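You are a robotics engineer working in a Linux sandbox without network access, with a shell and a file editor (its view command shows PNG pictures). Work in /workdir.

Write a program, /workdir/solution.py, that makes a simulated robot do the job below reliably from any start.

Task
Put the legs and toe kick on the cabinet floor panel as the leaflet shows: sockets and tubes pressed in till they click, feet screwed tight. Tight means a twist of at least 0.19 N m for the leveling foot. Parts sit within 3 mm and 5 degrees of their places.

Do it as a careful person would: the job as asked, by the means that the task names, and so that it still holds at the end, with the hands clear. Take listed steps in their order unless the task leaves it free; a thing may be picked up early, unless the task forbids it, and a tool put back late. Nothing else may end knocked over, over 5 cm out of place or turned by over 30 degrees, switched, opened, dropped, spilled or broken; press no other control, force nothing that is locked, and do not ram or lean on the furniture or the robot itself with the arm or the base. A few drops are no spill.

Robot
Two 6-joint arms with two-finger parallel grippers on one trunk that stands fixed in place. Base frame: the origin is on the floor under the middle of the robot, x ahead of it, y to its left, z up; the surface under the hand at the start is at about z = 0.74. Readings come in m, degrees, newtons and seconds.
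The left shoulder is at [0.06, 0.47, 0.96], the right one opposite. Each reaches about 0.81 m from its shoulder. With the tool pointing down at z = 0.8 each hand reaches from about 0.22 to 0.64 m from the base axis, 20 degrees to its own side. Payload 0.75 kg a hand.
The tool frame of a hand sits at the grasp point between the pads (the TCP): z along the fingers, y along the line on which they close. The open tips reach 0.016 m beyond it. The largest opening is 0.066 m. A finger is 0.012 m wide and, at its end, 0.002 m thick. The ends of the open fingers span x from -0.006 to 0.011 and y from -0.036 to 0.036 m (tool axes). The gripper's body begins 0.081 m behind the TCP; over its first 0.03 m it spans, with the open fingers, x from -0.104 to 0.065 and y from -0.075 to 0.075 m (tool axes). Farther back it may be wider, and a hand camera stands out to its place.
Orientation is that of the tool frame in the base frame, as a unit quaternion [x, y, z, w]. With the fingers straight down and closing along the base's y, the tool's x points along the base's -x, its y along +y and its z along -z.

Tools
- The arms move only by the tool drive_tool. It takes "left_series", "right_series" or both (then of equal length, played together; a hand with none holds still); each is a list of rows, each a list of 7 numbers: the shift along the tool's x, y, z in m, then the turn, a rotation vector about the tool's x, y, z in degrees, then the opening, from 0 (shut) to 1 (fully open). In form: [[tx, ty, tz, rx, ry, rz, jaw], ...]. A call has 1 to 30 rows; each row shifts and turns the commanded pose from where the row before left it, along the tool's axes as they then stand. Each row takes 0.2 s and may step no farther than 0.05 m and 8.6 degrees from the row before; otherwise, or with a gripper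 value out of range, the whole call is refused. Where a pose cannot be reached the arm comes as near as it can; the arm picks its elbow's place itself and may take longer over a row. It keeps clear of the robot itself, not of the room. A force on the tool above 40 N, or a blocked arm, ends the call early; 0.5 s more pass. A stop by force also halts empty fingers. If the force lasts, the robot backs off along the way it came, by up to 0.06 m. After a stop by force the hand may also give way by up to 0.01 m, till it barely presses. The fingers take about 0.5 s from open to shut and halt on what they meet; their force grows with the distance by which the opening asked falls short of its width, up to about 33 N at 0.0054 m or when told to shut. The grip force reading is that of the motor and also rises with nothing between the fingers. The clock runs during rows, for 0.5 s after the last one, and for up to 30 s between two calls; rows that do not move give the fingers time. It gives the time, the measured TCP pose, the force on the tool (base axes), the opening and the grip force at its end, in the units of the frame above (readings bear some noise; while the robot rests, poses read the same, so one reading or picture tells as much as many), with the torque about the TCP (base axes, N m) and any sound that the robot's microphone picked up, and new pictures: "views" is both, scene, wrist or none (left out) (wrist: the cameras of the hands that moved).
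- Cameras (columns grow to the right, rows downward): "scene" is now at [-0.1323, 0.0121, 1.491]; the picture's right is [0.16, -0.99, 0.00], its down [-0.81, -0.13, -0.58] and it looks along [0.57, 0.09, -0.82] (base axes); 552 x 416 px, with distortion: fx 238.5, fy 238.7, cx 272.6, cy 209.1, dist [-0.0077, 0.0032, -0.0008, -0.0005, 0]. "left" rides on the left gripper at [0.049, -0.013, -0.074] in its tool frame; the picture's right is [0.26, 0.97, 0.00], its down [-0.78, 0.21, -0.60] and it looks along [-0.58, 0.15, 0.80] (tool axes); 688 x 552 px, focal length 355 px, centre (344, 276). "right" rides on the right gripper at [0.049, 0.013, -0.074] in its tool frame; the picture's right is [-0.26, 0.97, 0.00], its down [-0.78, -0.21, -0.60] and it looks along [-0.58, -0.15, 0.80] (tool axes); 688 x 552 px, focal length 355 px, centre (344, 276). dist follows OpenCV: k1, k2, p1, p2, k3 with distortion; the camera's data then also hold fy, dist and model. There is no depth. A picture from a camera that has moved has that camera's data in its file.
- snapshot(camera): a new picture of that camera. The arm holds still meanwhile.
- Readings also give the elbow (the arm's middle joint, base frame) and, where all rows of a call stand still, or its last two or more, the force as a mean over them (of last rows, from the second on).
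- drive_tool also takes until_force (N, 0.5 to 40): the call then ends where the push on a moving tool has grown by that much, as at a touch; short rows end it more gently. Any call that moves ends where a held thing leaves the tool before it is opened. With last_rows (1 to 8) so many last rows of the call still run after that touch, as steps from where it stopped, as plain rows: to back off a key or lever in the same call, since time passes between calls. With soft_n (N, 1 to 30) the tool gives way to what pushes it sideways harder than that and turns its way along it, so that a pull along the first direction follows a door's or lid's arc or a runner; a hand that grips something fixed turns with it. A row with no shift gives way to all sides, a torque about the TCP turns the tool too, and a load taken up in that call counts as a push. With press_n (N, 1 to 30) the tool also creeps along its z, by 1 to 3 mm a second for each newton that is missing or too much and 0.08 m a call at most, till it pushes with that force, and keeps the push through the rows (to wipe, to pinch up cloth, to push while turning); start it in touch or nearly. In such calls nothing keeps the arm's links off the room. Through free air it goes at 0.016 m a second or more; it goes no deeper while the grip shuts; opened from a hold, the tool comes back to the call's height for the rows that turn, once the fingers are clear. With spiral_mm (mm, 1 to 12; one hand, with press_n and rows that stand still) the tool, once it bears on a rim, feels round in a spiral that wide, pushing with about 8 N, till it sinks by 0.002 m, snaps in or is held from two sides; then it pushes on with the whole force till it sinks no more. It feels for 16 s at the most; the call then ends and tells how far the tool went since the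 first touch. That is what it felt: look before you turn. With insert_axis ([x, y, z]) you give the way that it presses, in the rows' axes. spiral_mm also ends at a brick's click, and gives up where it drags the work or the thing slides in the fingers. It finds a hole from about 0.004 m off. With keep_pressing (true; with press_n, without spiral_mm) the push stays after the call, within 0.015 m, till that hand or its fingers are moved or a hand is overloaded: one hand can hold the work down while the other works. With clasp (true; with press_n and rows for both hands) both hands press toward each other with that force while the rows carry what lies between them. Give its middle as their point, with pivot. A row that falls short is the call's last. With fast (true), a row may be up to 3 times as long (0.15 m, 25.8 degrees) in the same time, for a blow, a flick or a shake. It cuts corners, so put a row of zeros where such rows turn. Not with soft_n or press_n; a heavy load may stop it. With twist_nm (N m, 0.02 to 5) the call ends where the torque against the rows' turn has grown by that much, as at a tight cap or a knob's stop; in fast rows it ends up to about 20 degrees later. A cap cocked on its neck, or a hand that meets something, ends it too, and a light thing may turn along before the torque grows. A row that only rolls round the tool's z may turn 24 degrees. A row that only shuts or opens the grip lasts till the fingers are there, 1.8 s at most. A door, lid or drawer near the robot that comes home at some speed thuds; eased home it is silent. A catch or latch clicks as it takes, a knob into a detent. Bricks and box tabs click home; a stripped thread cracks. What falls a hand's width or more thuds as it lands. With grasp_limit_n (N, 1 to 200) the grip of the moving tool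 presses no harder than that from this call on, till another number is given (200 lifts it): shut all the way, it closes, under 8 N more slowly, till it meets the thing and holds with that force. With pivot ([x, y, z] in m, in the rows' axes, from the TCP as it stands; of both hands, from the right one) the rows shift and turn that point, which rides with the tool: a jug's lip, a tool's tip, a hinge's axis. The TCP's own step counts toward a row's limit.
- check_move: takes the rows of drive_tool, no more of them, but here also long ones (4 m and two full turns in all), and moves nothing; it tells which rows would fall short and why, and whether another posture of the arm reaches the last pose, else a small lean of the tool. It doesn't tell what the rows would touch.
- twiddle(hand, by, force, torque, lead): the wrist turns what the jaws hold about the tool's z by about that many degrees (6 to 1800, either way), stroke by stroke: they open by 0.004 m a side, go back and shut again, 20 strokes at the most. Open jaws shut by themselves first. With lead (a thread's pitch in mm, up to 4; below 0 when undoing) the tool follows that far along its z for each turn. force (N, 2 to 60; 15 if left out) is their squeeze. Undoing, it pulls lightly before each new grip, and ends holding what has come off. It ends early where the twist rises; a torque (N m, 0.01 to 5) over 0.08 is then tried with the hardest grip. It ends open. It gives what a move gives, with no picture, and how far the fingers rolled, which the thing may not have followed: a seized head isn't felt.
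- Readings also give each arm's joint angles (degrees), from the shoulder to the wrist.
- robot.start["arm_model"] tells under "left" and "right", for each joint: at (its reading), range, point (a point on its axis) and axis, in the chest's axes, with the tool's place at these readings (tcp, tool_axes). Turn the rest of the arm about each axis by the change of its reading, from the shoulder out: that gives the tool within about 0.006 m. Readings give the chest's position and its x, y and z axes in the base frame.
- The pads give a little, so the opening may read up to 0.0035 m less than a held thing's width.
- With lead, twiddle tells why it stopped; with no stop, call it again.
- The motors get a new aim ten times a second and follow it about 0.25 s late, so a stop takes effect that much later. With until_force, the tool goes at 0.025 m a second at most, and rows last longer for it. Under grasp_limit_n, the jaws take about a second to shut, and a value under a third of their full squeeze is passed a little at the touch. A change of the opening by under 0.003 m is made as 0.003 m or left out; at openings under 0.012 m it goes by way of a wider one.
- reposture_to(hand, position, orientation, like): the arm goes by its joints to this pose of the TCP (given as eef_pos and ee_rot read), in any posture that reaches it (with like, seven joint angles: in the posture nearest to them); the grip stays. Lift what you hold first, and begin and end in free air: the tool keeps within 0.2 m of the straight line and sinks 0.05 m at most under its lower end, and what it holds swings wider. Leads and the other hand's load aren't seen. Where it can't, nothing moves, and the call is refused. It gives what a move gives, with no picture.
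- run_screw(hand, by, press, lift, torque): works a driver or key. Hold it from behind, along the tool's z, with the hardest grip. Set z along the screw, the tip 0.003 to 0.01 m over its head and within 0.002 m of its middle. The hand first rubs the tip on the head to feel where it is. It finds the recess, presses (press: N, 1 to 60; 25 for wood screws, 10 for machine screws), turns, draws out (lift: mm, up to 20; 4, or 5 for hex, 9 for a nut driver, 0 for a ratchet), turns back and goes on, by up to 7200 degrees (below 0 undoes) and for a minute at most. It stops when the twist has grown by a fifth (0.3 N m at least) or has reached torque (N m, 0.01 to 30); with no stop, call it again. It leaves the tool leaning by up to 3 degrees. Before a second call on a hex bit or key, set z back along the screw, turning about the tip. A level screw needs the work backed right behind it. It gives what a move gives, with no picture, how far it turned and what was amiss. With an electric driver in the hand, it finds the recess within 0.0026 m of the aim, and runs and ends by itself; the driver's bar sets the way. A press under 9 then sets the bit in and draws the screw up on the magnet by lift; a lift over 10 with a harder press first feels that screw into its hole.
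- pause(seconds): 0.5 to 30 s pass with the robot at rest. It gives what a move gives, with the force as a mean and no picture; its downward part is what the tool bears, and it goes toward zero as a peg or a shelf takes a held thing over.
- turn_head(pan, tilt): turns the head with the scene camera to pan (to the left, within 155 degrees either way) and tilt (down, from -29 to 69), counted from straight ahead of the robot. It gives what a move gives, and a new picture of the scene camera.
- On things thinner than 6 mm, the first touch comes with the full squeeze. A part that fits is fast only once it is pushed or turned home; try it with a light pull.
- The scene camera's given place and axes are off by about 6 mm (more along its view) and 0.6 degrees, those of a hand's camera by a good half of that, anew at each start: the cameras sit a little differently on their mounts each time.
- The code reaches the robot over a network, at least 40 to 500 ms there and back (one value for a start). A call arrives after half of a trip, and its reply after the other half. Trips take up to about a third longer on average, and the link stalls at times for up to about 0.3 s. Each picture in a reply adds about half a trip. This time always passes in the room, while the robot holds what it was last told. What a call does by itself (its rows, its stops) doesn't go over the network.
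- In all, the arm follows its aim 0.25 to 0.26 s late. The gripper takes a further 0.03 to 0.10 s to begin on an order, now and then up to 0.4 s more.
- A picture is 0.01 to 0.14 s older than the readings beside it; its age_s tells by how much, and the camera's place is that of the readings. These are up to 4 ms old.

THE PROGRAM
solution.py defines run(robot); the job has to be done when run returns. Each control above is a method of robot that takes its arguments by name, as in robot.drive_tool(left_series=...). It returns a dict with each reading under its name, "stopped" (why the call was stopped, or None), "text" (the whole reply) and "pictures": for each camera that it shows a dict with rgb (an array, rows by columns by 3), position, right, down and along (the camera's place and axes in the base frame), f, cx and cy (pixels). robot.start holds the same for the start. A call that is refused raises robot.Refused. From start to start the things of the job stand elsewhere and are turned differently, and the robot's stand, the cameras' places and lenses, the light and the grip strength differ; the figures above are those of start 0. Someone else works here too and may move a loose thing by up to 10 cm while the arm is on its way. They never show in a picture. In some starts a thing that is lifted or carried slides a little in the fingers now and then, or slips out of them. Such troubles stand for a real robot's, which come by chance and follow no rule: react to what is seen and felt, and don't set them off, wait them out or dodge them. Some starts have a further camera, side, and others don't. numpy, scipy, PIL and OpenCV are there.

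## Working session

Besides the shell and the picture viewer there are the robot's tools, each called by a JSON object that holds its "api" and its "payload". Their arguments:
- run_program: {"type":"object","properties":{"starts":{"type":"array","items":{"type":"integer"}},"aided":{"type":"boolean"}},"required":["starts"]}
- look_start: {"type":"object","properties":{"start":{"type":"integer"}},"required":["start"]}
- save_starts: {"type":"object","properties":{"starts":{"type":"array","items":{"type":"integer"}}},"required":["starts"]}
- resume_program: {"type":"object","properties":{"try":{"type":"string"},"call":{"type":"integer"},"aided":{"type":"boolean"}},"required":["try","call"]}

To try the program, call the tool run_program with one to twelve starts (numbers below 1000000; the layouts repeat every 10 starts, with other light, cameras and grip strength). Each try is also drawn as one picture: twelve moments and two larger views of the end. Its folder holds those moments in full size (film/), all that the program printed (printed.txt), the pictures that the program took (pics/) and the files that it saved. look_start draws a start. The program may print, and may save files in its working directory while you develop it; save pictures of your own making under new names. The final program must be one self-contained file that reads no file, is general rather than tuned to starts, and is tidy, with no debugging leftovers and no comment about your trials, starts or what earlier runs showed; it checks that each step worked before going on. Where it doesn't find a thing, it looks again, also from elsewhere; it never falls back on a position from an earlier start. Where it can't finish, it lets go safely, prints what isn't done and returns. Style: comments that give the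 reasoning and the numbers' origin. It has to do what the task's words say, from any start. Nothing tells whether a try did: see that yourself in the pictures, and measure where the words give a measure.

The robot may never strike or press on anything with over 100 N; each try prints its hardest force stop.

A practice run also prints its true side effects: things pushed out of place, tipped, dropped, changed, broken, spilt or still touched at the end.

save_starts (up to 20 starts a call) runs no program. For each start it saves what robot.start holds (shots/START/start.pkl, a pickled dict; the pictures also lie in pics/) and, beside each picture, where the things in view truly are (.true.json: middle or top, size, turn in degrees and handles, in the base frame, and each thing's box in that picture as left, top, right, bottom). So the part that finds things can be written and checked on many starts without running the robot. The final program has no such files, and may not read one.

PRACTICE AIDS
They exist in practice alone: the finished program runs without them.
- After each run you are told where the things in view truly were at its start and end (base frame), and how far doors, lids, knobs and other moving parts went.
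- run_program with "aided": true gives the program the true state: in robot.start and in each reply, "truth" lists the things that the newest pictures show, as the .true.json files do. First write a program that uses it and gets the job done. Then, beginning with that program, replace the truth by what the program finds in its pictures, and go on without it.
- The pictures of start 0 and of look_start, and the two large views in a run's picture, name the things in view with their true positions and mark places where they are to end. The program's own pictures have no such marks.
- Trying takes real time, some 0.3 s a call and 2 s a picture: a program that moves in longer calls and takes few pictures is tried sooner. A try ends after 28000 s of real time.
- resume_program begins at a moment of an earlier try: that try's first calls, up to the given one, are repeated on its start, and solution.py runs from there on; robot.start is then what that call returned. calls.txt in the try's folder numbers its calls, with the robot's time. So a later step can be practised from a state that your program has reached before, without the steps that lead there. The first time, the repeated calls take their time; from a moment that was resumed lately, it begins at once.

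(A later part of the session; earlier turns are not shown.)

```bash
cd /workdir; cat src/75_rig.py dev/wrap.py dev/truth.py tools/dev.sh tools/o.sh tools/rp.py tools/ed.py tools/p3.py tools/m.py
```

```text
# ---------------------------------------------------------------------------
# Getting about and looking round
# ---------------------------------------------------------------------------

KIT = {SOCKET: 4, TUBE: 4, CLIP: 2, FOOT: 4}


def viewpoints(world, arm, target, distances, azimuths=range(0, 360, 20), elevations=range(35, 90, 10)):
    """Postures in which the hand's camera has the target just above the fingers, with the hand
    over the tallest part. Returns them with their cameras' distances and elevations."""
    azimuth, elevation, roll, distance = grid(azimuths, elevations, range(0, 360, 30), distances).T
    camera = (shift(*target) @ turn("z", azimuth) @ turn("y", 90 + elevation) @ shift(z=-distance)
              @ turn("z", roll) @ turn("x", -14))
    T = camera @ inv(arm.camera())
    q = arm.joints(T)
    good = (arm.slack(q) > 5) & (table_room(T, OPEN) > 0.115) & (T[:, 2, 2] < -0.2)
    good[good] = world.room(arm, q[good]) > 0.015 if good.any() else False
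    return q[good], distance[good], elevation[good]


def check(stopped):
    if stopped:
        raise Trouble(stopped)


class Rig:
    def __init__(self, robot):
        self.link = Link(robot)
        self.arms = [Arm(side, self.link) for side in ("left", "right")]
        self.world = World(self.arms)
        self.head = None        # the head camera's pose, corrected by the panel

    @staticmethod
    def parking(arm):
        """Folded, high, and swung outward so that the head sees the whole table."""
        return np.array([55 * np.sign(arm.shoulder[1]), -25, 105, 0, 90, 0])

    def park(self, arm):
        if np.abs(arm.q - self.parking(arm)).max() > 5:
            self.travel(arm, self.parking(arm), alone=False)

    def travel(self, arm, q, alone=True):
        """Unless it holds something, the other arm gets out of the way first."""
        for other in self.arms:
            if alone and other is not arm and not other.load:
                self.park(other)
        way = self.world.path(arm, q) if arm.slack(q) > -3 else None
        if way is None:
            raise Trouble(f"the {arm.side} arm has no free way")
        check(arm.move(way))
        arm.confirm_aim()

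    def get_bearings(self):
        """Find panel, table and board with the head, and then the arms' errors by the panel."""
        world = self.world
        for arm in self.arms:
            # Nothing is known yet, so each hand rises and draws back before it swings.
            q = self.parking(arm)
            check(arm.move([[arm.q[0], *q[1:]], q]))
        for pan, tilt in ((12, 50), (25, 55), (0, 45), (-20, 50)):
            picture = self.link.call("turn_head", pan=pan, tilt=tilt)["pictures"]["scene"]
            view = View(picture, camera_pose(picture))
            pose = find_panel(view, [])
            if pose is not None:
                world.panel = Thing(PANEL, level(pose, PANEL_Z))
                self.head = view.pose = world.panel.pose @ inv(pose) @ view.pose
                find_room(view, world)
                board = find_board(view, world)
                if board:
                    world.loose = [board]
                    break
        else:
            raise Trouble("the panel and the board are not in sight")
        for arm in self.arms:
            self.calibrate(arm)

    def calibrate(self, arm):
        """Sight the panel in postures that differ as much as they can."""
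        world, sightings = self.world, []
        postures, distances, _ = viewpoints(world, arm, world.panel.middle, (0.26, 0.32, 0.4, 0.48))
        merit = np.exp(-distances / 0.3 - (postures[:, 3] / 130) ** 2 - (postures[:, 5] / 300) ** 2)
        novelty = np.full(len(postures), 150.0)
        pans = grid([0], [0], [0], span(8, 1), span(8, 1), span(7.5, 2.5))
        for _ in range(14 if len(postures) else 0):
            q = postures[np.argmax(merit * novelty)]
            novelty = np.minimum(novelty, norm((postures - q) * [2, 1, 1, 1, 1, 0.6]))
            if world.path(arm, q) is None:
                continue
            self.travel(arm, q)
            view = arm.look()
            seen = search([view], [world.panel], world.loose, view.pose, [0.015] * 3 + [5] * 3, pans, 4, 4)
            trace("calib", arm.side, view, world.panel, seen, view.pose, q.round())
            if seen.share > 0.6:
                sightings.append((dict(self.link.readings), inv(seen.move) @ view.pose))
                misses = arm.calibrate(sightings)
                trace("misses", misses.round(1), arm.errors[:6].round(1), arm.errors[15:18] * 1000)
                if len(sightings) == 6:
                    return
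        if len(sightings) < 4:
            raise Trouble(f"the {arm.side} hand's camera does not see the panel well")

    def look_at(self, target, arm=None, **limits):
        """A near view of the target, or None: from this arm, or else the one that gets it most easily."""
        options = []
        for looker in [arm] if arm else self.arms:
            postures, distances, elevations = viewpoints(self.world, looker, target, (0.2, 0.26, 0.34), **limits)
            if len(postures):
                eyes = (looker.tool(postures) @ looker.camera())[:, :3, 3]
                sight_lines = np.linspace(eyes, target + 0.06 * unit(eyes - target), 30, axis=1)
                free = clearance(sight_lines, 0.012, self.world.known()) > 0
                costs = distances / 0.03 + np.abs(elevations - 55) / 15 + np.abs(postures - looker.q).max(1) / 50
                options += [(cost, looker, q) for cost, q in zip(costs[free], postures[free])]
        for _, looker, q in sorted(options, key=lambda option: option[0])[:8]:
            if self.world.path(looker, q) is not None:
                self.travel(looker, q)
                return looker.look()
        return None

    def missing(self):
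        """The kinds of which a part is neither fitted nor known to lie somewhere."""
        parts = self.world.fitted + self.world.loose + [arm.load for arm in self.arms if arm.load]
        return [kind for kind, count in KIT.items() if sum(part.kind is kind for part in parts) < count]

    def survey(self):
        """Bring the world up to date: the head shows where things are, a hand's camera what they are."""
        world = self.world
        for arm in self.arms:
            self.park(arm)
        view = View(self.link.call("snapshot", camera="scene")["pictures"]["scene"], self.head)
        self.forget_moved(view)
        clues = spots(oddities(view, world, world.known()), 0.3)
        # What the head can't see lies behind the board; after that the whole table is swept.
        behind = [point for board in world.lying(BOARD) for point in
                  apply(board.pose, grid([0.08 * np.sign(board.pose[0, 0])], [0, -0.13, 0.13], [PART_HEIGHT]))]
        sweep = MAP[::40, ::40][(world.top & IN_REACH)[::40, ::40]] + PART_HEIGHT * UP
        for targets in (clues, behind, sweep):
            # One arm's side first, so that the arms take turns only once.
            for target in sorted(targets, key=lambda point: (point[1] < world.panel.middle[1], -world.inset(point))):
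                if self.missing() and (targets is not clues or all(norm(target - part.middle) > 0.035 for part in world.loose)):
                    self.name_parts(self.look_at(target))

    def forget_moved(self, view):
        """Drop from the world what the head's view shows not to be there; find the panel and the board anew."""
        world = self.world
        pose = find_panel(view, world.fitted)
        if pose is not None and np.abs(to_step(inv(world.panel.pose) @ pose) * [1, 1, 0, 0, 0, 0.004]).max() > 0.005:
            world.panel.pose = level(pose, PANEL_Z)
        board = find_board(view, world)
        if board:
            world.loose = [thing for thing in world.loose if thing.kind is not BOARD] + [board]
        big = world.assembly + world.lying(BOARD)
        odd = oddities(view, world, big)
        for part in list(world.loose):
            cells = np.nonzero(norm(MAP[..., :2] - part.middle[:2]) < 0.016)
            in_sight = clearance(np.linspace(MAP[cells] + 0.03 * UP, view.eye, 200).reshape(-1, 3), 0, big) > 0
            if part.kind is not BOARD and in_sight and odd[cells].mean() < 0.3:
                trace("forgotten", part.kind.name, part.middle)
                world.loose.remove(part)

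    def name_parts(self, view):
        """Add the parts that this view shows near and whole."""
        world, tried = self.world, []
        while view and self.missing():
            near = [spot for spot in spots(oddities(view, world, world.known())) if norm(spot - view.eye) < 0.37
                    and all(norm(spot - other) > 0.03 for other in tried)
                    and view.shows(view.project(spot + grid([-0.035, 0.035], [-0.035, 0.035], [0]))).all()]
            if not near:
                break
            tried.append(min(near, key=lambda spot: norm(spot - view.eye)))
            part = identify(view, world, tried[-1], KIT)
            if part and part.kind in self.missing():
                world.loose.append(part)


# ---- dev wrapper: logs every call ----
import pickle as _pk, traceback as _tb, time as _time, glob as _glob, io as _io
np.set_printoptions(precision=4,suppress=True,linewidth=200)
_OUT=open('out.txt','w');_N=[0];_T=[0.]
def P(*a): print(f'[{_N[0]} {_T[0]:.0f}s]',*a,file=_OUT,flush=True)
def mm(T): return (to_step(T)*[1000,1000,1000,1,1,1]).round(1)
def save(v,things,others=(),tag=''):
    im=(255*(np.clip(v.rgb[...,::-1],0,255)/255.)**.7).astype(np.uint8).copy();im[v.hidden]=im[v.hidden]*.85+[25,0,0]
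    if things:
        e=expected_edges(v,things,others,5);g=find_edges(v,e,1.2)
        for u,k in zip(v.project(e.points),g): cv2.circle(im,tuple((u*16).astype(int)),14,(0,255,0) if abs(k)<1.2 else (0,0,255),-1,cv2.LINE_AA,4)
    cv2.putText(im,f'{_N[0]} {tag}',(5,20),0,.7,(0,255,255),2);cv2.imwrite(f'd{_N[0]:04d}{tag}.jpg',im)
_JOB=[None]
def trace(*w):
    if len(w)>4 and isinstance(w[2],View):
        tag,name,v,th,f=w[:5];th=th if isinstance(th,list) else [th];F=w[5] if len(w)>5 else shift(*th[0].middle);J=_JOB[0]
        others=[t for t in J.world.known() if not any(t is x or (t.kind is x.kind and norm(t.middle-x.middle)<.012) for x in th)]+[a.held for a in J.arms if a.load and tag!='held']
        save(v,[t.moved(f.move) for t in th],others,tag);P(tag,name,'share %.2f n %d'%(f.share,f.found),mm(inv(F)@f.move@F),*w[6:])
    else: P(*w)
    if w[0]=='TROUBLE':
        _TR[0]+=1
        if _TR[0]>=MAX_TROUBLE: raise RuntimeError('too many troubles')
_TR=[0];MAX_TROUBLE=4
def stop_at(n):
    global SEATS
    SEATS=SEATS[:n]
class _Pk(_pk.Pickler):
    def persistent_id(s,o):
        if isinstance(o,Kind) and globals().get(o.name.upper()) is o: return o.name.upper()
        if isinstance(o,Link): return 'link'
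        if isinstance(o,(Job,World,Thing,Kind,Block,Ring,Arm)): return None
def _enc(o):
    if isinstance(o,Kind) and globals().get(o.name.upper()) is o: return ('@g',o.name.upper())
    if isinstance(o,Link): return ('@link',)
    if type(o).__name__ in('Job','World','Thing','Kind','Block','Ring','Arm'): return ('@o',type(o).__name__,{k:_enc(v) for k,v in vars(o).items() if not(isinstance(o,World) and k=='arms') and not(isinstance(o,Job) and k=='errors')})
    if isinstance(o,list): return [_enc(x) for x in o]
    if isinstance(o,dict): return ('@d',[[_enc(k),_enc(v)] for k,v in o.items()])
    return o
def _dec(o,link):
    if isinstance(o,list): return [_dec(x,link) for x in o]
    if isinstance(o,tuple) and len(o) and isinstance(o[0],str):
        if o[0]=='@g': return globals()[o[1]]
        if o[0]=='@link': return link
        if o[0]=='@d': return {_dec(k,link):_dec(v,link) for k,v in o[1]}
        if o[0]=='@o': x=object.__new__(globals()[o[1]]);vars(x).update({k:_dec(v,link) for k,v in o[2].items()});o[1]=='Kind' and x.__post_init__();return x
    return o
def checkpoint(J): _pk.dump(_enc(J),open(f'state{_N[0]:04d}.pk','wb'));P('checkpoint')
def resumed(robot,run,call):
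    d=sorted(_glob.glob(f'/workdir/runs/{run}*'))[0];link=Link(robot);J=_dec(_pk.load(open(f'{d}/state{call:04d}.pk','rb')),link);_JOB[0]=J;_N[0]=call;J.world.arms=J.arms
    link.readings.update(robot.start)
    for n,k,r in _calls(d,call): link.readings.update({a:b for a,b in r.items() if a!='pictures'})
    return J
def _calls(d,call):
    f=open(d+'/log.pk','rb')
    while True:
        try: n,k,r=_pk.load(f)
        except EOFError: return
        if r.get('N',0)>call: return
        yield n,k,r
class _Logged:
    def __init__(s,robot):
        s._r=robot;s.start=robot.start;s.Refused=robot.Refused;s._f=open('log.pk','wb');s._put('start',{},robot.start)
    def _put(s,name,k,r):
        r=dict(r);r['N']=_N[0];_T[0]=r.get('time',_T[0]);r['pictures']={c:dict(p,rgb=cv2.imencode('.png',p['rgb'],[cv2.IMWRITE_PNG_COMPRESSION,1])[1]) for c,p in r.get('pictures',{}).items()}
        _pk.dump((name,k,r),s._f);s._f.flush()
    def __getattr__(s,name):
        def f(**k):
            _N[0]+=1
            try: r=getattr(s._r,name)(**k)
            except s.Refused as e:
                _N[0]-=1;P('REFUSED',name,e);raise
            s._put(name,k,r)
            if name=='snapshot' and _JOB[0] and 10<=_JOB[0].done<14 and 'truth' in r: _leg(r)
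            return r
        return f
def _leg(r):
    J=_JOB[0];c=(J.world.panel.pose@SEATS[J.done].pose)[:2,3];T=r['truth'];T=T['things'] if isinstance(T,dict) else T
    T=sorted([t for t in T if norm(np.array(t['centre'][:2])-c)<.035 and ('socket' in t['name'] or 'foot' in t['name'])],key=lambda t:t['name'])
    if len(T)==2: P('   true','sock t%d'%T[0]['tilt'],T[0]['foot_top_z'],'foot',T[1]['centre'],'y%d'%T[1]['yaw'])
_run=run;_init=Rig.__init__
def _new(s,robot): _init(s,robot);_JOB[0]=s
Rig.__init__=_new
def run(robot):
    t=_time.time()
    try: _run(_Logged(robot))
    except Exception: P(_tb.format_exc());print('CRASH',_tb.format_exc()[-600:])
    P('real %.0f cpu %.0f'%(_time.time()-t,_time.process_time()))
KINDS={'socket':SOCKET,'tube':TUBE,'clip':CLIP,'foot':FOOT,'board':BOARD,'panel':PANEL}
def true_thing(t):
    k=KINDS[t['name'].split()[-1]];c=t['centre'];y=t['yaw']
    if k is PANEL: return Thing(k,shift(c[0],c[1],PANEL_Z)@turn('z',y+90))
    if k is TUBE and t['tilt']>45: R=turn('z',y-90)@turn('y',90)
    elif k is CLIP: R=turn('z',y+90)
    elif k is BOARD: R=turn('z',y+90)
    else: R=turn('z',y)
    return Thing(k,shift(c[0],c[1],t['foot_top_z'][0])@k.rest(R))
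def true_world(layout,arms=()):
    import json,glob
    T={}
    for st in (layout,layout+10):
      for f in glob.glob(f'/workdir/shots/{st}/pics/*.true.json'):
        for t in json.load(open(f))['things']:
            if not any(k[0]==t['name'] and np.hypot(k[1]-t['centre'][0],k[2]-t['centre'][1])<.02 for k in T): T[(t['name'],*t['centre'][:2])]=t
    W=World(list(arms));A=[true_thing(t) for t in T.values()];W.panel=[a for a in A if a.kind is PANEL][0];W.loose=[a for a in A if a.kind is not PANEL]
    W.obstacles=[Thing(Kind('leaflet',[Block((340,450),(130,540),(-18,270),WHITE)]),W.panel.pose)]
    W.table=grid(np.arange(.26,.8,.02),np.arange(-.35,.8,.02),[TABLE_Z]);return W
#!/bin/bash
# full program with the dev wrapper; optional: RUN CALL to resume, and seats to stop at
cd /workdir; cat src/[0-9]*.py dev/truth.py > solution.py
if [ -n "$2" ]; then cat >> solution.py <<EOT
def run(robot):
    J=resumed(robot,'$1',$2);J.errors=(Trouble,robot.Refused);stop_at(${3:-15});J.work();J.leave()
EOT
elif [ -n "$1" ]; then echo "SEATS=SEATS[:$1]" >> solution.py; fi
cat dev/wrap.py >> solution.py; python3 -m py_compile solution.py
#!/bin/bash
# compact log of run $1 from call $2 to $3
f=$(ls -d /workdir/runs/$1* | head -1)/out.txt
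grep -v -E "calib|misses|identify|ends|checkpoint" $f | awk -v a=${2:-0} -v b=${3:-99999} '{n=substr($1,2)+0; if ($1 !~ /^\[/ || (n>=a && n<=b)) print}' | sed -E 's/  +/ /g; s/\[ /[/g; s/ \]/]/g; s/ share / /; s/ None$//' | cut -c1-170 | uniq
# replay helpers: J=state(run,call); v=view(J,n)
exec(open('/workdir/tools/lib.py').read())
exec(open('/workdir/dev/truth.py').read())
_w=open('/workdir/dev/wrap.py').read();exec(_w[_w.index('def _enc'):_w.index('def checkpoint')])
def mm(T): return (to_step(T)*[1000,1000,1000,1,1,1]).round(1)
_L={}
def log(run):
    if run not in _L: _L[run]={r['N']:(n,k,r) for n,k,r in load(run)}
    return _L[run]
class Fake:
    Refused=KeyError
    def __init__(s,run): s.L=log(run);s.start=s.L[min(s.L)][2];s.n=0
    def snapshot(s,camera): r=s.L[s.n][2];return dict(r,pictures={camera:pic(r,camera)})
def goto(J,n):
    R=J.link.robot;R.n=n
    for k in sorted(R.L):
        if k<=n: J.link.readings.update({a:b for a,b in R.L[k][2].items() if a!='pictures'})
def state(run,n):
    d=sorted(glob.glob(f'/workdir/runs/{run}*'))[0];f=[x for x in sorted(glob.glob(d+'/state*.pk')) if int(x[-7:-3])<=n][-1]
    J=_dec(pickle.load(open(f,'rb')),Link(Fake(run)));J.world.arms=J.arms;J.errors=(Trouble,KeyError);goto(J,n);return J
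def view(J,n):
    goto(J,n);c=J.link.robot.L[n][1]['camera'];return J.arms[c=='right'].look()
def truths(run,n):
    t=log(run)[n][2].get('truth',[]);return t['things'] if isinstance(t,dict) else t
def edit(f,*pairs):
    s=open(f).read()
    for a,b in pairs:
        assert a in s,(f,a)
        s=s.replace(a,b)
    open(f,'w').write(s)
def between(f,a,b,new):
    s=open(f).read();i=s.index(a);j=s.index(b,i) if b else len(s)
    open(f,'w').write(s[:i]+new+s[j:])
exec(open('tools/st.py').read())
def trace(*w): print('   ',*w)
def job(lay):
    S=pickle.load(open(f'shots/{lay}/start.pkl','rb'));R=type('R',(),dict(start=S,Refused=KeyError))();J=Job(R);W=J.world=true_world(lay,J.arms)
    L=load(f'015_start{lay}');J.link.readings.update(L[-1][2]);p=pic(L[-1][2],'scene');v=View(p,camera_pose(p));T=find_panel(v,[]);v.pose=W.panel.pose@inv(T)@v.pose;find_room(v,W)
    corners = np.concatenate([apply(thing.pose, thing.kind.corners) for thing in W.known()]);seen = np.zeros(IN_REACH.shape, bool)
    seen[tuple(np.round((corners - MAP[0, 0])[:, :2] / CELL).astype(int).T)] = True
    W.table = MAP[::5, ::5][(grown(hull(seen), -0.02) & grown(W.top, -0.04))[::5, ::5]]
    def take(c): W.loose.remove(c.part);J.c=c;J.n+=1
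    J.take=take;J.set_down=lambda a,p:W.loose.append(replace(J.c.part,pose=p));J.install=lambda c,s:W.fitted.append(replace(s));J.n=0
    def finish(s,a):
        if s.kind is FOOT: print('    strokes',[(len(t),angle(t[0,:3,2],-UP).round() if len(t) else 0) for t in [screw_stroke(W,a,W.panel.pose@s.pose) for a in J.arms]])
        return True
    J.finish=finish;return J
def checkpoint(J): pass
if __name__=='__main__':
  for lay in map(int,sys.argv[1:]):
    t=time.time();J=job(lay);print('LAYOUT',lay)
    try:
        while J.done<15: J.done+=J.advance(SEATS[J.done])
    except Trouble as e: print('FAIL',e)
    print('carries',J.n,'%.0fs'%(time.time()-t))
import sys,glob,cv2,numpy as np
d=sorted(glob.glob(f'/workdir/runs/{sys.argv[1]}*'))[0];ims=[]
for a in sys.argv[2:]:
    n=''.join(c for c in a if c.isdigit());t=a[len(n):]
    f=sorted(glob.glob(f'{d}/d{int(n):04d}{t}*.jpg'))
    if f: ims.append(cv2.imread(f[-1]))
    else: print('none',a)
k=2 if len(ims) in (2,4) else min(3,len(ims));ims=[cv2.resize(i,(688,552)) for i in ims]
while len(ims)%k: ims.append(0*ims[0])
im=np.vstack([np.hstack(ims[i:i+k]) for i in range(0,len(ims),k)])
if k==3: im=cv2.resize(im,None,fx=.8,fy=.8,interpolation=cv2.INTER_AREA)
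cv2.imwrite('/tmp/m.png',im)
```

```bash
cd /workdir; cat src/30_vision.py src/60_find.py
```

```text
# ---------------------------------------------------------------------------
# Seeing: shapes are fitted to the edges in a picture
# ---------------------------------------------------------------------------

GAMMA = 2.2


class View:
    """A picture with the pose of its camera. `hidden` marks the fingers."""

    def __init__(self, picture, pose):
        # Lenses blur the light, not the coded values: edges lie true in the former.
        self.light = cv2.GaussianBlur((picture["rgb"].astype(np.float32) / 255) ** GAMMA, (0, 0), 0.6)
        self.rgb = 255 * self.light ** (1 / GAMMA)
        self.pose = pose
        self.focal = np.array([picture["f"], picture.get("fy", picture["f"])])
        self.centre = np.array([picture["cx"], picture["cy"]]) - 0.5
        self.lens = picture.get("dist")
        self.hidden = np.zeros(self.rgb.shape[:2], bool)
        self.blurred = lru_cache(lambda blur: cv2.GaussianBlur(self.rgb, (0, 0), blur))

    @property
    def eye(self):
        return self.pose[:3, 3]

    def project(self, points):
        """Pixels of points; those behind or far beside the camera land outside."""
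        local = (points - self.eye) @ self.pose[:3, :3]
        xy = local[..., :2] / np.maximum(local[..., 2:], 1e-4)
        if self.lens is not None:
            k1, k2, p1, p2, k3 = self.lens
            x, y = np.clip(xy[..., 0], -2, 2), np.clip(xy[..., 1], -2, 2)
            r = x * x + y * y
            xy = xy * (1 + r * (k1 + r * (k2 + r * k3)))[..., None] + np.stack(
                [2 * p1 * x * y + p2 * (r + 2 * x * x), p1 * (r + 2 * y * y) + 2 * p2 * x * y], -1)
        return xy * self.focal + self.centre

    def shows(self, pixels, border=4):
        height, width = self.hidden.shape
        inside = np.all((pixels > border) & (pixels < [width - 1 - border, height - 1 - border]), -1)
        return inside & ~lookup(self.hidden, pixels)


def lookup(image, pixels):
    u = np.clip(pixels[..., 0] + 0.5, 0, image.shape[1] - 1).astype(int)
    v = np.clip(pixels[..., 1] + 0.5, 0, image.shape[0] - 1).astype(int)
    return image[v, u]


def cast(eye, rays, things):
    """What unit rays meet first: distance, colour and index of the thing (-1: the table)."""
    depth = np.full(len(rays), np.inf)
    colour, owner = np.tile(np.array(WOOD, float), (len(rays), 1)), np.full(len(rays), -1)
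    for index, thing in enumerate(things):
        near = np.nonzero(norm(np.cross(rays, thing.middle - eye)) < thing.kind.radius)[0]
        if not len(near):
            continue
        R = thing.pose[:3, :3]
        local_eye, local_rays = (eye - thing.pose[:3, 3]) @ R, rays[near] @ R
        for solid in thing.kind.solids:
            t, normal, paint = solid.hit(local_eye, local_rays)
            first = t < depth[near]
            # The light comes from above: walls are about 0.6 times as bright as tops.
            shade = 0.6 + 0.4 * np.maximum(normal[first] @ R[2], -0.3)
            depth[near[first]], colour[near[first]], owner[near[first]] = t[first], paint[first] * shade[:, None], index
    return depth, colour, owner


@dataclass
class Edges:
    """Points on the edges that a view should show."""
    points: np.ndarray
    normals: np.ndarray     # across the edge, in the picture
    change: np.ndarray      # of the colour along the normal

    @property
    def trust(self):
        """Faint edges, as between two black faces, come and go with the light."""
        return np.clip(norm(self.change) / 130, 0, 1) ** 1.5


def expected_edges(view, things, others=(), spacing=3.0):
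    """The visible edges of `things`, about `spacing` pixels apart."""
    pieces = []
    for thing in things:
        eye = apply(inv(thing.pose), view.eye[None])[0]
        step = spacing * norm(thing.middle - view.eye) / view.focal[0]
        pieces += [(apply(thing.pose, points), along @ thing.pose[:3, :3].T)
                   for solid in thing.kind.solids for points, along in solid.edges(eye, step)]
    points, along = map(np.concatenate, zip(*pieces))
    keep = view.shows(view.project(points))
    points, along = points[keep], along[keep]
    rays, reach = unit(points - view.eye), norm(points - view.eye)
    across = unit(np.cross(rays, along)) * 0.8 / view.focal[0]
    depth, colour, owner = cast(view.eye, unit(np.concatenate([rays, rays + across, rays - across])), [*things, *others])
    depth, colour, owner = depth.reshape(3, -1), colour.reshape(3, -1, 3), owner.reshape(3, -1)
    pixels = view.project(points)
    tangents = unit(view.project(points + 1e-4 * along) - pixels)
    normals = tangents[:, ::-1] * [1, -1]
    normals *= np.sign(np.sum(normals * (view.project(points + across * reach[:, None]) - pixels), 1))[:, None]
    change = colour[1] - colour[2]
    # Two faces of one colour differ by their light alone, which the hand's shadow may even out.
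    plain = (owner[1] == owner[2]) & (norm(unit(colour[1]) - unit(colour[2])) < 1e-3)
    change[plain] = unit(change[plain]) * np.minimum(norm(change[plain]), 55)[:, None]
    keep = (depth[0] > reach - 0.0004) & (norm(change) > 20) & (norm(np.cross(rays, along)) > 0.25)
    # A block's hidden and seen edges may coincide in the picture: keep one of them.
    keep[keep] &= np.isin(np.arange(keep.sum()), np.unique(np.round(pixels[keep]), axis=0, return_index=True)[1])
    return Edges(points[keep], normals[keep], change[keep])


def find_edges(view, edges, scale):
    """For each point, how far along its normal the picture has such an edge (NaN: none)."""
    if not len(edges.points):
        return np.zeros(0)
    offsets = span(2 * scale + 2, 0.5)
    pixels = view.project(edges.points)[:, None] + offsets[:, None] * edges.normals[:, None]
    sideways = edges.normals[:, None, ::-1] * [1, -1]
    light = sum(cv2.remap(view.light, (pixels + k * sideways).astype(np.float32), None, cv2.INTER_LINEAR,
                          borderMode=cv2.BORDER_REPLICATE) for k in (-1.2, 0, 1.2)) / 3

    def rise(profile):
        """Over 2 pixels, as a share of the expected change."""
        level = np.einsum("nsc,nc->ns", profile, edges.change) / norm(edges.change)[:, None] ** 2
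        return level[:, 4:] - level[:, :-4]

    steep, strength, offsets = rise(light), rise(255 * light ** (1 / GAMMA))[:, 1:-1], offsets[3:-3]
    left, mid, right = steep[:, :-2], steep[:, 1:-1], steep[:, 2:]
    peak = (mid > left) & (mid >= right) & (strength > 0.1) & ~lookup(view.hidden, pixels[:, 3:-3])
    merit = peak * np.minimum(strength, 0.6) * np.exp(-0.5 * (offsets / scale) ** 2)
    best = np.arange(len(merit)), merit.argmax(1)
    fine = 0.25 * (left[best] - right[best]) / np.minimum(left[best] - 2 * mid[best] + right[best], -1e-12)
    return np.where(merit[best] > 0, offsets[best[1]] + fine, np.nan)


@dataclass
class Fit:
    move: np.ndarray        # takes the things to where they are seen
    found: float            # edge points that the pictures confirm, weighed by their trust
    sought: float
    spread: np.ndarray      # standard errors, along and about the frame's axes

    @property
    def share(self):
        return self.found / max(self.sought, 1)

    @property
    def merit(self):
        return self.found - 0.7 * (self.sought - self.found)


def fit(views, things, others, frame, sigma, scales=(4, 2, 1.2), start=np.eye(4)):
    """Move `things` as one body so that their edges meet those in the views.

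    `sigma` tells how far they may be off along and about the axes of `frame`;
    `scales` are the search widths of the rounds, in pixels."""
    sigma = np.asarray(sigma, float)
    step = to_step(inv(frame) @ start @ frame)
    for scale in scales:
        here = frame @ from_step(step)
        moved = [thing.moved(here @ inv(frame)) for thing in things]
        slopes, gaps, trusts = [], [], []
        for view in views:
            edges = expected_edges(view, moved, others)
            pixels = view.project(edges.points)
            pull = np.stack([np.sum((view.project(edges.points + 1e-5 * axis) - pixels) * edges.normals, 1)
                             for axis in frame[:3, :3].T], 1) / 1e-5
            lever = (edges.points - here[:3, 3]) @ frame[:3, :3]
            slopes.append(np.hstack([pull, np.radians(np.cross(lever, pull))]))
            gaps.append(find_edges(view, edges, scale))
            trusts.append(edges.trust)
        gap, trust = np.concatenate(gaps), np.concatenate(trusts)
        seen = ~np.isnan(gap)
        J, gap = np.concatenate(slopes)[seen] * sigma, gap[seen]
        change = np.zeros(6)
        for width in np.array([2, 1, 0.6, 0.4, 0.4]) * scale:
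            # Neighbouring points err together, so each counts as good to a pixel only.
            weight = trust[seen] * (1 + ((gap - J @ change) / width) ** 2) ** -2 / max(1, scale / 2) ** 2
            information = J.T @ (J * weight[:, None]) + np.eye(6)
            change = np.linalg.solve(information, J.T @ (gap * weight) - step / sigma)
        step = step + change * sigma
    return Fit(frame @ from_step(step) @ inv(frame), trust[seen] @ (np.abs(gap - J @ change) < scale * 0.8), trust.sum(),
               np.sqrt(np.diag(inv(information))) * sigma)


def best_moves(view, things, others, moves, blur, count):
    """Those of many small moves that lay the things' edges best on the picture's, and how well."""
    edges = expected_edges(view, things, others, spacing=2 * blur)
    if not len(edges.points):
        return moves[:1], [0.0]
    smooth = view.blurred(blur)
    pixels = view.project(apply(moves, edges.points))
    step = blur * edges.normals
    rise = np.sum((lookup(smooth, pixels + step) - lookup(smooth, pixels - step)) * unit(edges.change), -1)
    merit = (np.clip(rise / norm(edges.change), -0.4, 0.4) - 0.12) * view.shows(pixels) @ edges.trust
    chosen = []
    for index in np.argsort(-merit)[:300]:
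        if all(norm(pixels[index] - pixels[other]).mean() > 2 * blur for other in chosen):
            chosen.append(index)
        if len(chosen) == count:
            break
    return moves[chosen], merit[chosen]


def search(views, things, others, frame, sigma, steps, blur=3.0, count=3):
    """Like fit, from the best of many steps of `frame` in the first view."""
    moves, _ = best_moves(views[0], things, others, frame @ from_step(steps) @ inv(frame), blur, count)
    return max((fit(views, things, others, frame, sigma, (2 * blur, blur, 2, 1.2), move) for move in moves),
               key=lambda result: result.merit)


# ---------------------------------------------------------------------------
# Finding things: colour tells where to look, edges tell what is there
# ---------------------------------------------------------------------------

# The table seen from above, and the part of it that a hand can get to.
CELL = 0.004
MAP = grid(np.arange(300) * CELL + 0.1, span(1.2, CELL), [TABLE_Z]).reshape(300, -1, 3)
IN_REACH = np.hypot(MAP[..., 0] - 0.06, np.abs(MAP[..., 1]) - 0.47) < 0.82
AHEAD = IN_REACH & (MAP[..., 0] > 0.25) & (np.abs(MAP[..., 1]) < 0.6)
PART_HEIGHT = 0.018     # of a loose part's middle, roughly


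def from_above(view, height):
    """The colour that the view has over each cell of the map at this height; NaN where it has none."""
    pixels = view.project(MAP + height * UP)
    return np.where(view.shows(pixels)[..., None], lookup(view.rgb, pixels), np.nan)


def tints(colours, table):
    """Masks of the cells that are plain wood, not wood at all, and white.

    Colours count relative to the table's, which cancels the light and the camera's cast."""
    sample = colours[table & ~np.isnan(colours[..., 0])]
    red, green, blue = np.moveaxis(colours / (np.median(sample, 0) if len(sample) else np.nan), -1, 0)
    # For the same red, grey has about 1.6 times the blue of this wood, and orange 0.6 times the green.
    grey, orange = blue > 1.22 * red, green < 0.8 * red
    return ~grey & ~orange & (red > 0.7), grey | orange | (red < 0.4), grey & (blue > 1.3)


def disc(radius):
    return (np.hypot(*np.meshgrid(span(radius, CELL), span(radius, CELL))) <= radius).astype(np.uint8)


def grown(mask, radius):
    """Wider by this radius, or narrower if it is below zero."""
    return (cv2.dilate if radius > 0 else cv2.erode)(mask.astype(np.uint8), disc(abs(radius))) > 0


def patches(mask, least):
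    """The connected patches of more than `least` square metres, without their holes, largest first."""
    labels, _ = ndimage.label(ndimage.binary_fill_holes(mask))
    areas = np.bincount(labels[labels > 0], minlength=1) * CELL ** 2
    return [labels == label for label in np.argsort(-areas) if areas[label] > least]


def hull(mask):
    corners = cv2.convexHull(np.argwhere(mask)[:, ::-1].astype(np.int32))
    return cv2.fillConvexPoly(np.zeros(mask.shape, np.uint8), corners, 1) > 0


def rectangle(patch):
    """The least rectangle round a patch: a frame with y along its length, and its width and length."""
    centre, size, yaw = cv2.minAreaRect(MAP[patch][:, :2].astype(np.float32))
    return shift(*centre, TABLE_Z) @ turn("z", yaw + 90 * (size[0] > size[1])), np.sort(size)


def steps(half, step, yaws=(0,)):
    """Level shifts and turns, as steps of a frame."""
    x, y, yaw = grid(span(half, step), span(half, step), yaws).T
    return np.stack([x, y, 0 * x, 0 * x, 0 * x, yaw], 1)


def level(pose, z):
    return shift(*pose[:2, 3], z) @ turn("z", heading(pose[:3, 0]))


def find_panel(view, fitted):
    """The panel's pose as the view has it, or None. Its label and holes tell front from back."""
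    for patch in patches(tints(from_above(view, PANEL_Z - TABLE_Z), AHEAD)[2], 0.04):
        frame, size = rectangle(patch)
        if norm(size - (0.26, 0.38)) < 0.05:
            poses = level(frame, PANEL_Z) @ turn("z", np.array([0, 180]))
            fits = [search([view], [Thing(PANEL, pose), *(part.moved(pose) for part in fitted)], [], pose,
                           [0.02, 0.02, 0.006, 0.6, 0.6, 3], steps(0.02, 0.004, span(4, 2)), blur=1.5) for pose in poses]
            best = np.argmax([result.merit for result in fits])
            trace("panel", [(round(f.merit), round(float(f.share), 2)) for f in fits])
            if fits[best].share > 0.5:
                return fits[best].move @ poses[best]
    return None


def find_room(view, world):
    """The table top, and a fence of posts at the foot of whatever tall white thing stands on it: the leaflet."""
    wood, _, white = tints(from_above(view, 0), AHEAD)
    panel = world.inset(MAP) > -0.04
    # Gaps of a part's size are bridged; narrow wood, such as the table's legs, is left out.
    core = patches(grown(grown(wood & IN_REACH | panel, 0.032), -0.1), 0)[0]
    world.top = grown(hull(grown(core, 0.08) & wood), -0.012)
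    world.obstacles = []
    for patch in patches(white & ~panel, 0.02):
        world.top &= ~grown(hull(patch), 0.028)
        rays = (MAP[patch] - view.eye)[:, :2]
        sectors = np.round(heading(rays) / 2)
        feet = [min(rays[sectors == sector], key=norm) for sector in np.unique(sectors)]
        posts = [Ring(80, (0, 300), WHITE, centre=(view.eye[:2] + foot + 0.04 * unit(foot)) / MM) for foot in feet]
        world.obstacles.append(Thing(Kind("leaflet", posts), shift(z=TABLE_Z)))


def find_board(view, world):
    """The board, standing on its edge, or None. Its pockets tell which way it faces."""
    _, foreign, white = tints(from_above(view, 0.05), world.top)
    # The board's face covers a strip that is wider than any other part.
    strips = grown(grown(ndimage.binary_fill_holes(grown(foreign & ~white & grown(world.top, 0.04), CELL)), -0.028), 0.024)
    for patch in patches(strips, 0.012):
        frame, size = rectangle(patch)
        if size[0] < 0.17 and 0.3 < size[1] < 0.55:
            poses = frame @ turn("z", np.array([0, 180]))
            fits = [search([view], [Thing(BOARD, pose)], world.assembly, pose, [0.03, 0.03, 0.002, 0.3, 0.3, 6],
                           steps(0.06, 0.005, span(9, 1.5)), blur=1.5) for pose in poses]
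            best = np.argmax([result.merit for result in fits])
            trace("board", [(round(f.merit), round(float(f.share), 2)) for f in fits])
            if fits[best].share > 0.6 and fits[best].found > 35:
                return Thing(BOARD, level(fits[best].move @ poses[best], TABLE_Z))
    return None


def oddities(view, world, things):
    """The cells at which the view shows something else than bare table or panel, though none of `things` is there."""
    colours = from_above(view, PART_HEIGHT)
    cells = world.top & ~np.isnan(colours[..., 0])
    _, expected, owner = cast(view.eye, unit(MAP[cells] + PART_HEIGHT * UP - view.eye), things)
    table, panel = np.zeros((2, *cells.shape), bool)
    table[cells], panel[cells] = owner < 0, norm(expected - WHITE) < 5
    # Known things and the picture's blur reach a little beyond their outlines.
    table, panel = (mask & ~grown(cells & ~mask, 0.008) for mask in (table, panel))
    odd = table & tints(colours, table)[1]
    if panel.any():
        odd |= panel & (colours[..., 2] < 0.8 * np.median(colours[panel, 2]))
    return odd


def spots(odd, least=0.16):
    """The middles of patches that cover this share of a part-sized disc."""
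    cover = cv2.filter2D(odd.astype(np.float32), -1, disc(0.024) / disc(0.024).sum())
    cover = cv2.GaussianBlur(cover, (0, 0), 2)
    return list(MAP[(cover > least) & (cover >= cv2.dilate(cover, disc(0.028)))] + PART_HEIGHT * UP)


def identify(view, world, spot, kinds):
    """The part that lies at a spot, or None."""
    frame, known = shift(*spot[:2], PANEL_Z if world.inset(spot) > 0 else TABLE_Z), world.known()
    moves = frame @ from_step(steps(0.03, 0.002)) @ inv(frame)
    guesses = []
    for kind in kinds:
        for lie in kind.lies():
            part = Thing(kind, frame @ lie)
            (move,), (merit,) = best_moves(view, [part], known, moves, 3.0, 1)
            guesses.append((merit, part.moved(move)))
    fits = [(fit([view], [part], known, shift(*part.middle), [0.005, 0.005, 0.002, 0.5, 0.5, 10], (6, 4, 2, 1.2)), part)
            for _, part in sorted(guesses, key=lambda guess: -guess[0])[:5]]
    seen, part = max(fits, key=lambda pair: pair[0].merit)
    trace("identify", part.kind.name, view, part, seen)
    if seen.share < 0.5 or seen.found < 20:
        return None
    part = part.settled(seen.move, view.eye)
    if part.kind is TUBE:
        check_ends(view, part, known)
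    return part


def check_ends(view, tube, others):
    """Weigh what the view tells of a tube's ends. Tells whether they had to be swapped."""
    tube.evidence += open_end_evidence(view, tube, others)
    trace("ends", round(tube.evidence, 1))
    swapped = tube.evidence < 0
    if swapped:
        tube.pose = tube.pose @ shift(z=2 * TUBE.middle[2]) @ turn("x", 180)
    tube.evidence = min(abs(tube.evidence), 2.5)
    return swapped


def open_end_evidence(view, tube, others):
    """Over 1 if the view shows a tube's open end where its pose has it, under -1 if at the other end."""
    def brightness(points):
        """The logarithm of the light at points on the tube; NaN where they are hidden."""
        points = apply(tube.pose, points.reshape(-1, 3))
        pixels = view.project(points)
        free = cast(view.eye, unit(points - view.eye), others)[0] > norm(points - view.eye)
        light = ndimage.map_coordinates(view.light.mean(2), pixels.T[::-1], order=1, mode="nearest")
        return np.where(view.shows(pixels) & free, np.log(light + 1e-3), np.nan)

    def circles(radii, heights, angles):
        r, z, a = grid(radii, heights, np.radians(angles)).T
        return np.stack([r * np.cos(a), r * np.sin(a), z], 1) * MM

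    eye = apply(inv(tube.pose), view.eye[None])[0]
    evidence = 0.0
    # Seen end on, a bore has under a quarter of the rim's light; a closed end is even.
    for height, sign in ((85, 1), (0, -1)):
        if sign * unit(eye - height * MM * UP)[2] > 0.35:
            bore, rim = (brightness(circles(radii, [height], range(0, 360, 15))) for radii in ([3, 6, 9], [14]))
            if np.isfinite(bore).mean() > 0.8 and np.isfinite(rim).mean() > 0.5:
                evidence += sign * np.clip((np.nanmedian(rim) - np.nanpercentile(bore, 25) - 0.7) / 0.25, -2, 3)
    # Seen from the side, a fine seam runs round it 24 mm from the open end.
    heights = np.arange(10, 75, 0.25)
    flank = brightness(circles([15.8], heights, heading(eye) + span(50, 4))).reshape(len(heights), -1)
    lines = ndimage.gaussian_filter1d(flank, 1.5, axis=0) - ndimage.gaussian_filter1d(flank, 4, axis=0)
    counts = np.isfinite(lines).sum(1)
    profile = np.abs(np.nansum(lines, 1)) / np.sqrt(np.maximum(counts, 1))
    if (counts > 5).mean() > 0.25:
        here, there = (profile[np.abs(heights - height) < 3].max() / np.percentile(profile[counts > 5], 75) for height in (61, 24))
        evidence += np.clip((max(here, 3) - max(there, 3)) / 2, -3, 3)
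    return evidence
```

```bash
cd /workdir; tools/o.sh 020 350 530 | cut -c1-150 | head -130
```

```text
[350 707s] == the foot at the rear right left 2.7 True 0.0 tilts 30.0 30.0
[352 712s] take foot 0.75 n 231 [-0.3 1.6 0.2 0.2 0.1 -0.]
[354 716s] at grasp [0.6 0.8 0.3 0.1 0.2 0.1] [-4.6 8. 1.7]
[355 718s] gripped 0.0508 [-1.3 2.7 0.7]
[357 719s] held foot 0.87 n 360 [2.8 -0.2 1.1 0.6 -0.5 0.1]
[359 722s] true sock t0 [0.747, 0.786] foot [0.483, 0.093, 0.891] y-80
[359 722s] held foot 0.88 n 338 [-2. 0.1 -0.3 -0.6 -0. -0.]
[359 722s] seat 0.91 n 145 [-0.1 -0.3 0.5 0. -0.1 -0.1]
[363 729s] over [0.1 -0.8 2.7 0. 0. 0.]
[365 732s] wiggle [-0.5 0.6 -6.1 0.1 0.4 0.3] [3.3 -4.6 3.9]
[369 737s] true sock t0 [0.747, 0.786] foot [0.483, 0.091, 0.857] y-80
[369 737s] seat 0.87 n 140 [0.3 -0.1 0. 0. -0. -0.]
[369 737s] part foot 0.90 n 283 [-0.6 0.5 -2.4 0.1 0. 0.]
[369 737s] off [-0.6 0.5 11.9 0.1 0. -0.]
[369 737s] screw left 33
[371 742s] true sock t0 [0.747, 0.786] foot [0.483, 0.091, 0.857] y-80
[371 742s] seat 0.87 n 631 [0.8 0.1 0.1 0. -0.1 0.]
[371 742s] part foot 0.87 n 274 [0.4 -0.8 0.4 -0.4 -0.1 0.]
[377 752s] descend [0.9 -1.2 5.6 0. 0. 0.] [-6.9 5.9 -0.5]
[382 761s] descend [-0.9 1.1 0.1 0. 0. 0.] [-4.8 4.3 -1.8]
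[387 769s] descend [0.4 -0.4 0.5 0. 0. 0.] [7.7 -6.3 0.1]
[390 775s] stroke 12.4 4 5.0 4.8 0.16 [-1. 0.6 2.3] [0.6 1. -1.8]
[394 781s] true sock t0 [0.747, 0.786] foot [0.483, 0.091, 0.855] y42
[394 781s] seat 0.84 n 550 [-0.1 -0.2 -0.2 -0.1 -0.2 -0.]
[394 781s] part foot 0.88 n 388 [0.2 -0. -2.2 -0.1 -0. 0.]
[398 788s] descend [-1.6 1.3 -0.6 0. 0. 0.] [-5.1 4.4 -1.2]
[403 797s] descend [-0.9 -1.1 -0.2 0. 0. 0.] [0.5 -0.6 -1.6]
[408 806s] descend [-0.5 -0.2 2.2 0. 0. 0.] [-3.9 3.9 -1.1]
[411 812s] stroke 10.2 4 2.3 2.2 0.11 [2.4 -1.8 4.] [1.1 1.1 1.9]
[415 817s] true sock t0 [0.747, 0.786] foot [0.483, 0.091, 0.853] y162
[415 817s] seat 0.85 n 573 [-0.6 0.3 -0. -0.1 -0.1 -0.]
[415 817s] part foot 0.87 n 383 [-0. 0. -2. 0. -0. 0.]
[420 826s] descend [-2.6 0.7 1.6 0. 0. 0.] [-4.8 4.4 -0.7]
[425 835s] descend [-0.5 0.5 0.9 0. 0. 0.] [-2.5 2. -1.6]
[428 842s] stroke 8.2 4 2.6 3.1 0.12 [-1.5 0.9 -0.5] [0. 1.6 -3.9]
[432 848s] true sock t0 [0.747, 0.786] foot [0.483, 0.092, 0.851] y-77
[432 848s] seat 0.83 n 522 [-0.5 0.2 -0.2 -0.1 -0.1 0.]
[432 848s] part foot 0.89 n 407 [-0.2 0.6 -2.1 -0.2 -0. 0.]
[437 857s] descend [-1.2 0.4 2. 0. 0. 0.] [-3.8 3.2 -1.5]
[442 865s] descend [-1.4 1. 0.2 0. 0. 0.] [-1.7 1.8 -1.8]
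[447 873s] descend [-1.3 -0.1 1.7 0. 0. 0.] [-5.3 5.1 -1.3]
[450 880s] stroke 6.1 4 4.0 3.8 0.11 [-1.7 1.4 -0.2] [0.3 1.9 0.9]
[454 885s] true sock t0 [0.747, 0.786] foot [0.483, 0.092, 0.85] y45
[454 885s] seat 0.85 n 555 [-0.3 0. -0.3 -0. -0. 0.]
[454 885s] part foot 0.86 n 380 [-0.1 -0. -1.9 -0.1 -0.1 0.]
[457 891s] descend [-2.4 0.3 3.8 0. 0. 0.] [-5.9 5.6 -2.]
[461 898s] descend [-1.6 3.7 1.7 0. 0. 0.] [-4.2 4.6 -2.1]
[466 906s] descend [0.1 -0.3 0.5 0. 0. 0.] [2.6 -2.5 -0.3]
[469 912s] TROUBLE stopped in row 9 (left hand): the held thing left the tool; the commanded pose is now the measured one
[474 922s] true sock t0 [0.747, 0.786] foot [0.483, 0.091, 0.848] y-101
[474 922s] panel [(96, 0.58), (289, 0.9)]
[474 922s] board [(69, 0.88), (74, 0.99)]
[476 928s] true sock t0 [0.747, 0.786] foot [0.483, 0.091, 0.848] y-101
[476 928s] seat 0.82 n 314 [-0.4 -0.5 0.3 -0.1 -0. 0.]
[476 928s] part foot 0.87 n 197 [-0.7 0.4 -1. 0.5 -0.1 -0.]
[476 928s] off [-0.8 0.4 3.2 0.4 0. 0.]
[476 928s] screw left 33
[478 933s] true sock t0 [0.747, 0.786] foot [0.483, 0.091, 0.848] y-101
[478 933s] seat 0.87 n 631 [0.6 0.6 0.2 -0.1 -0.1 -0.]
[478 933s] part foot 0.87 n 274 [0.4 -1. 0.2 -0.2 -0. -0.]
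[484 944s] descend [0.9 -1. 2.9 0. 0. 0.] [2.2 -0.9 -0.7]
[489 952s] descend [0.6 -0.3 2.4 0. 0. 0.] [-7.1 6. -1.1]
[492 958s] stroke 3.4 4 6.8 3.4 0.14 [6.1 -5.1 4.5] [0.6 0.5 -2.2]
[496 964s] true sock t0 [0.747, 0.786] foot [0.483, 0.091, 0.846] y24
[496 964s] seat 0.82 n 510 [-0.3 0.4 -0.1 0. -0.1 0.1]
[496 964s] part foot 0.87 n 388 [0.5 -0.3 -2.5 0.2 0.2 -0.]
[499 971s] stroke 0.9 4 5.1 5.7 0.2 [-3.7 3.8 1.8] [-0.2 1.7 -1.9]
[503 975s] true sock t0 [0.747, 0.786] foot [0.483, 0.091, 0.845] y-80
[503 975s] seat 0.82 n 503 [-0.1 -0.3 -0.2 -0. -0.1 -0.1]
[503 975s] part foot 0.87 n 397 [-0. -0.1 -0.8 0.1 0. 0.]
[507 983s] descend [-0.8 0.3 1.7 0. 0. 0.] [-4.5 4.9 -0.6]
[511 990s] descend [-1.7 1. 1.1 0. 0. 0.] [-5.2 4.9 -2.2]
[516 998s] descend [-0.2 0.5 1.7 0. 0. 0.] [-2.3 1.2 -2.4]
[519 1004s] TROUBLE stopped in row 4 (left hand): the held thing left the tool; the commanded pose is now the measured one
[524 1014s] true sock t1 [0.747, 0.787] foot [0.481, 0.091, 0.846] y-80
[524 1014s] panel [(98, 0.58), (290, 0.9)]
[524 1014s] board [(69, 0.88), (76, 0.99)]
[526 1021s] true sock t1 [0.747, 0.787] foot [0.481, 0.091, 0.846] y-80
[526 1021s] seat 0.72 n 267 [-0.8 -0.2 0.6 -0.1 -0. -0.]
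[526 1021s] part foot 0.89 n 213 [-2.9 1.4 0.6 -0.1 -1.1 -0.]
[526 1021s] off [-2.5 0.4 0.7 1.2 0. -0.]
[526 1021s] screw left 33
[528 1025s] true sock t1 [0.747, 0.787] foot [0.481, 0.091, 0.846] y-80
[528 1025s] seat 0.87 n 628 [0.6 0.4 -0. -0. -0. -0.1]
[528 1025s] part foot 0.87 n 280 [0.5 -0.8 0.3 -0.1 -0.2 0.]
```

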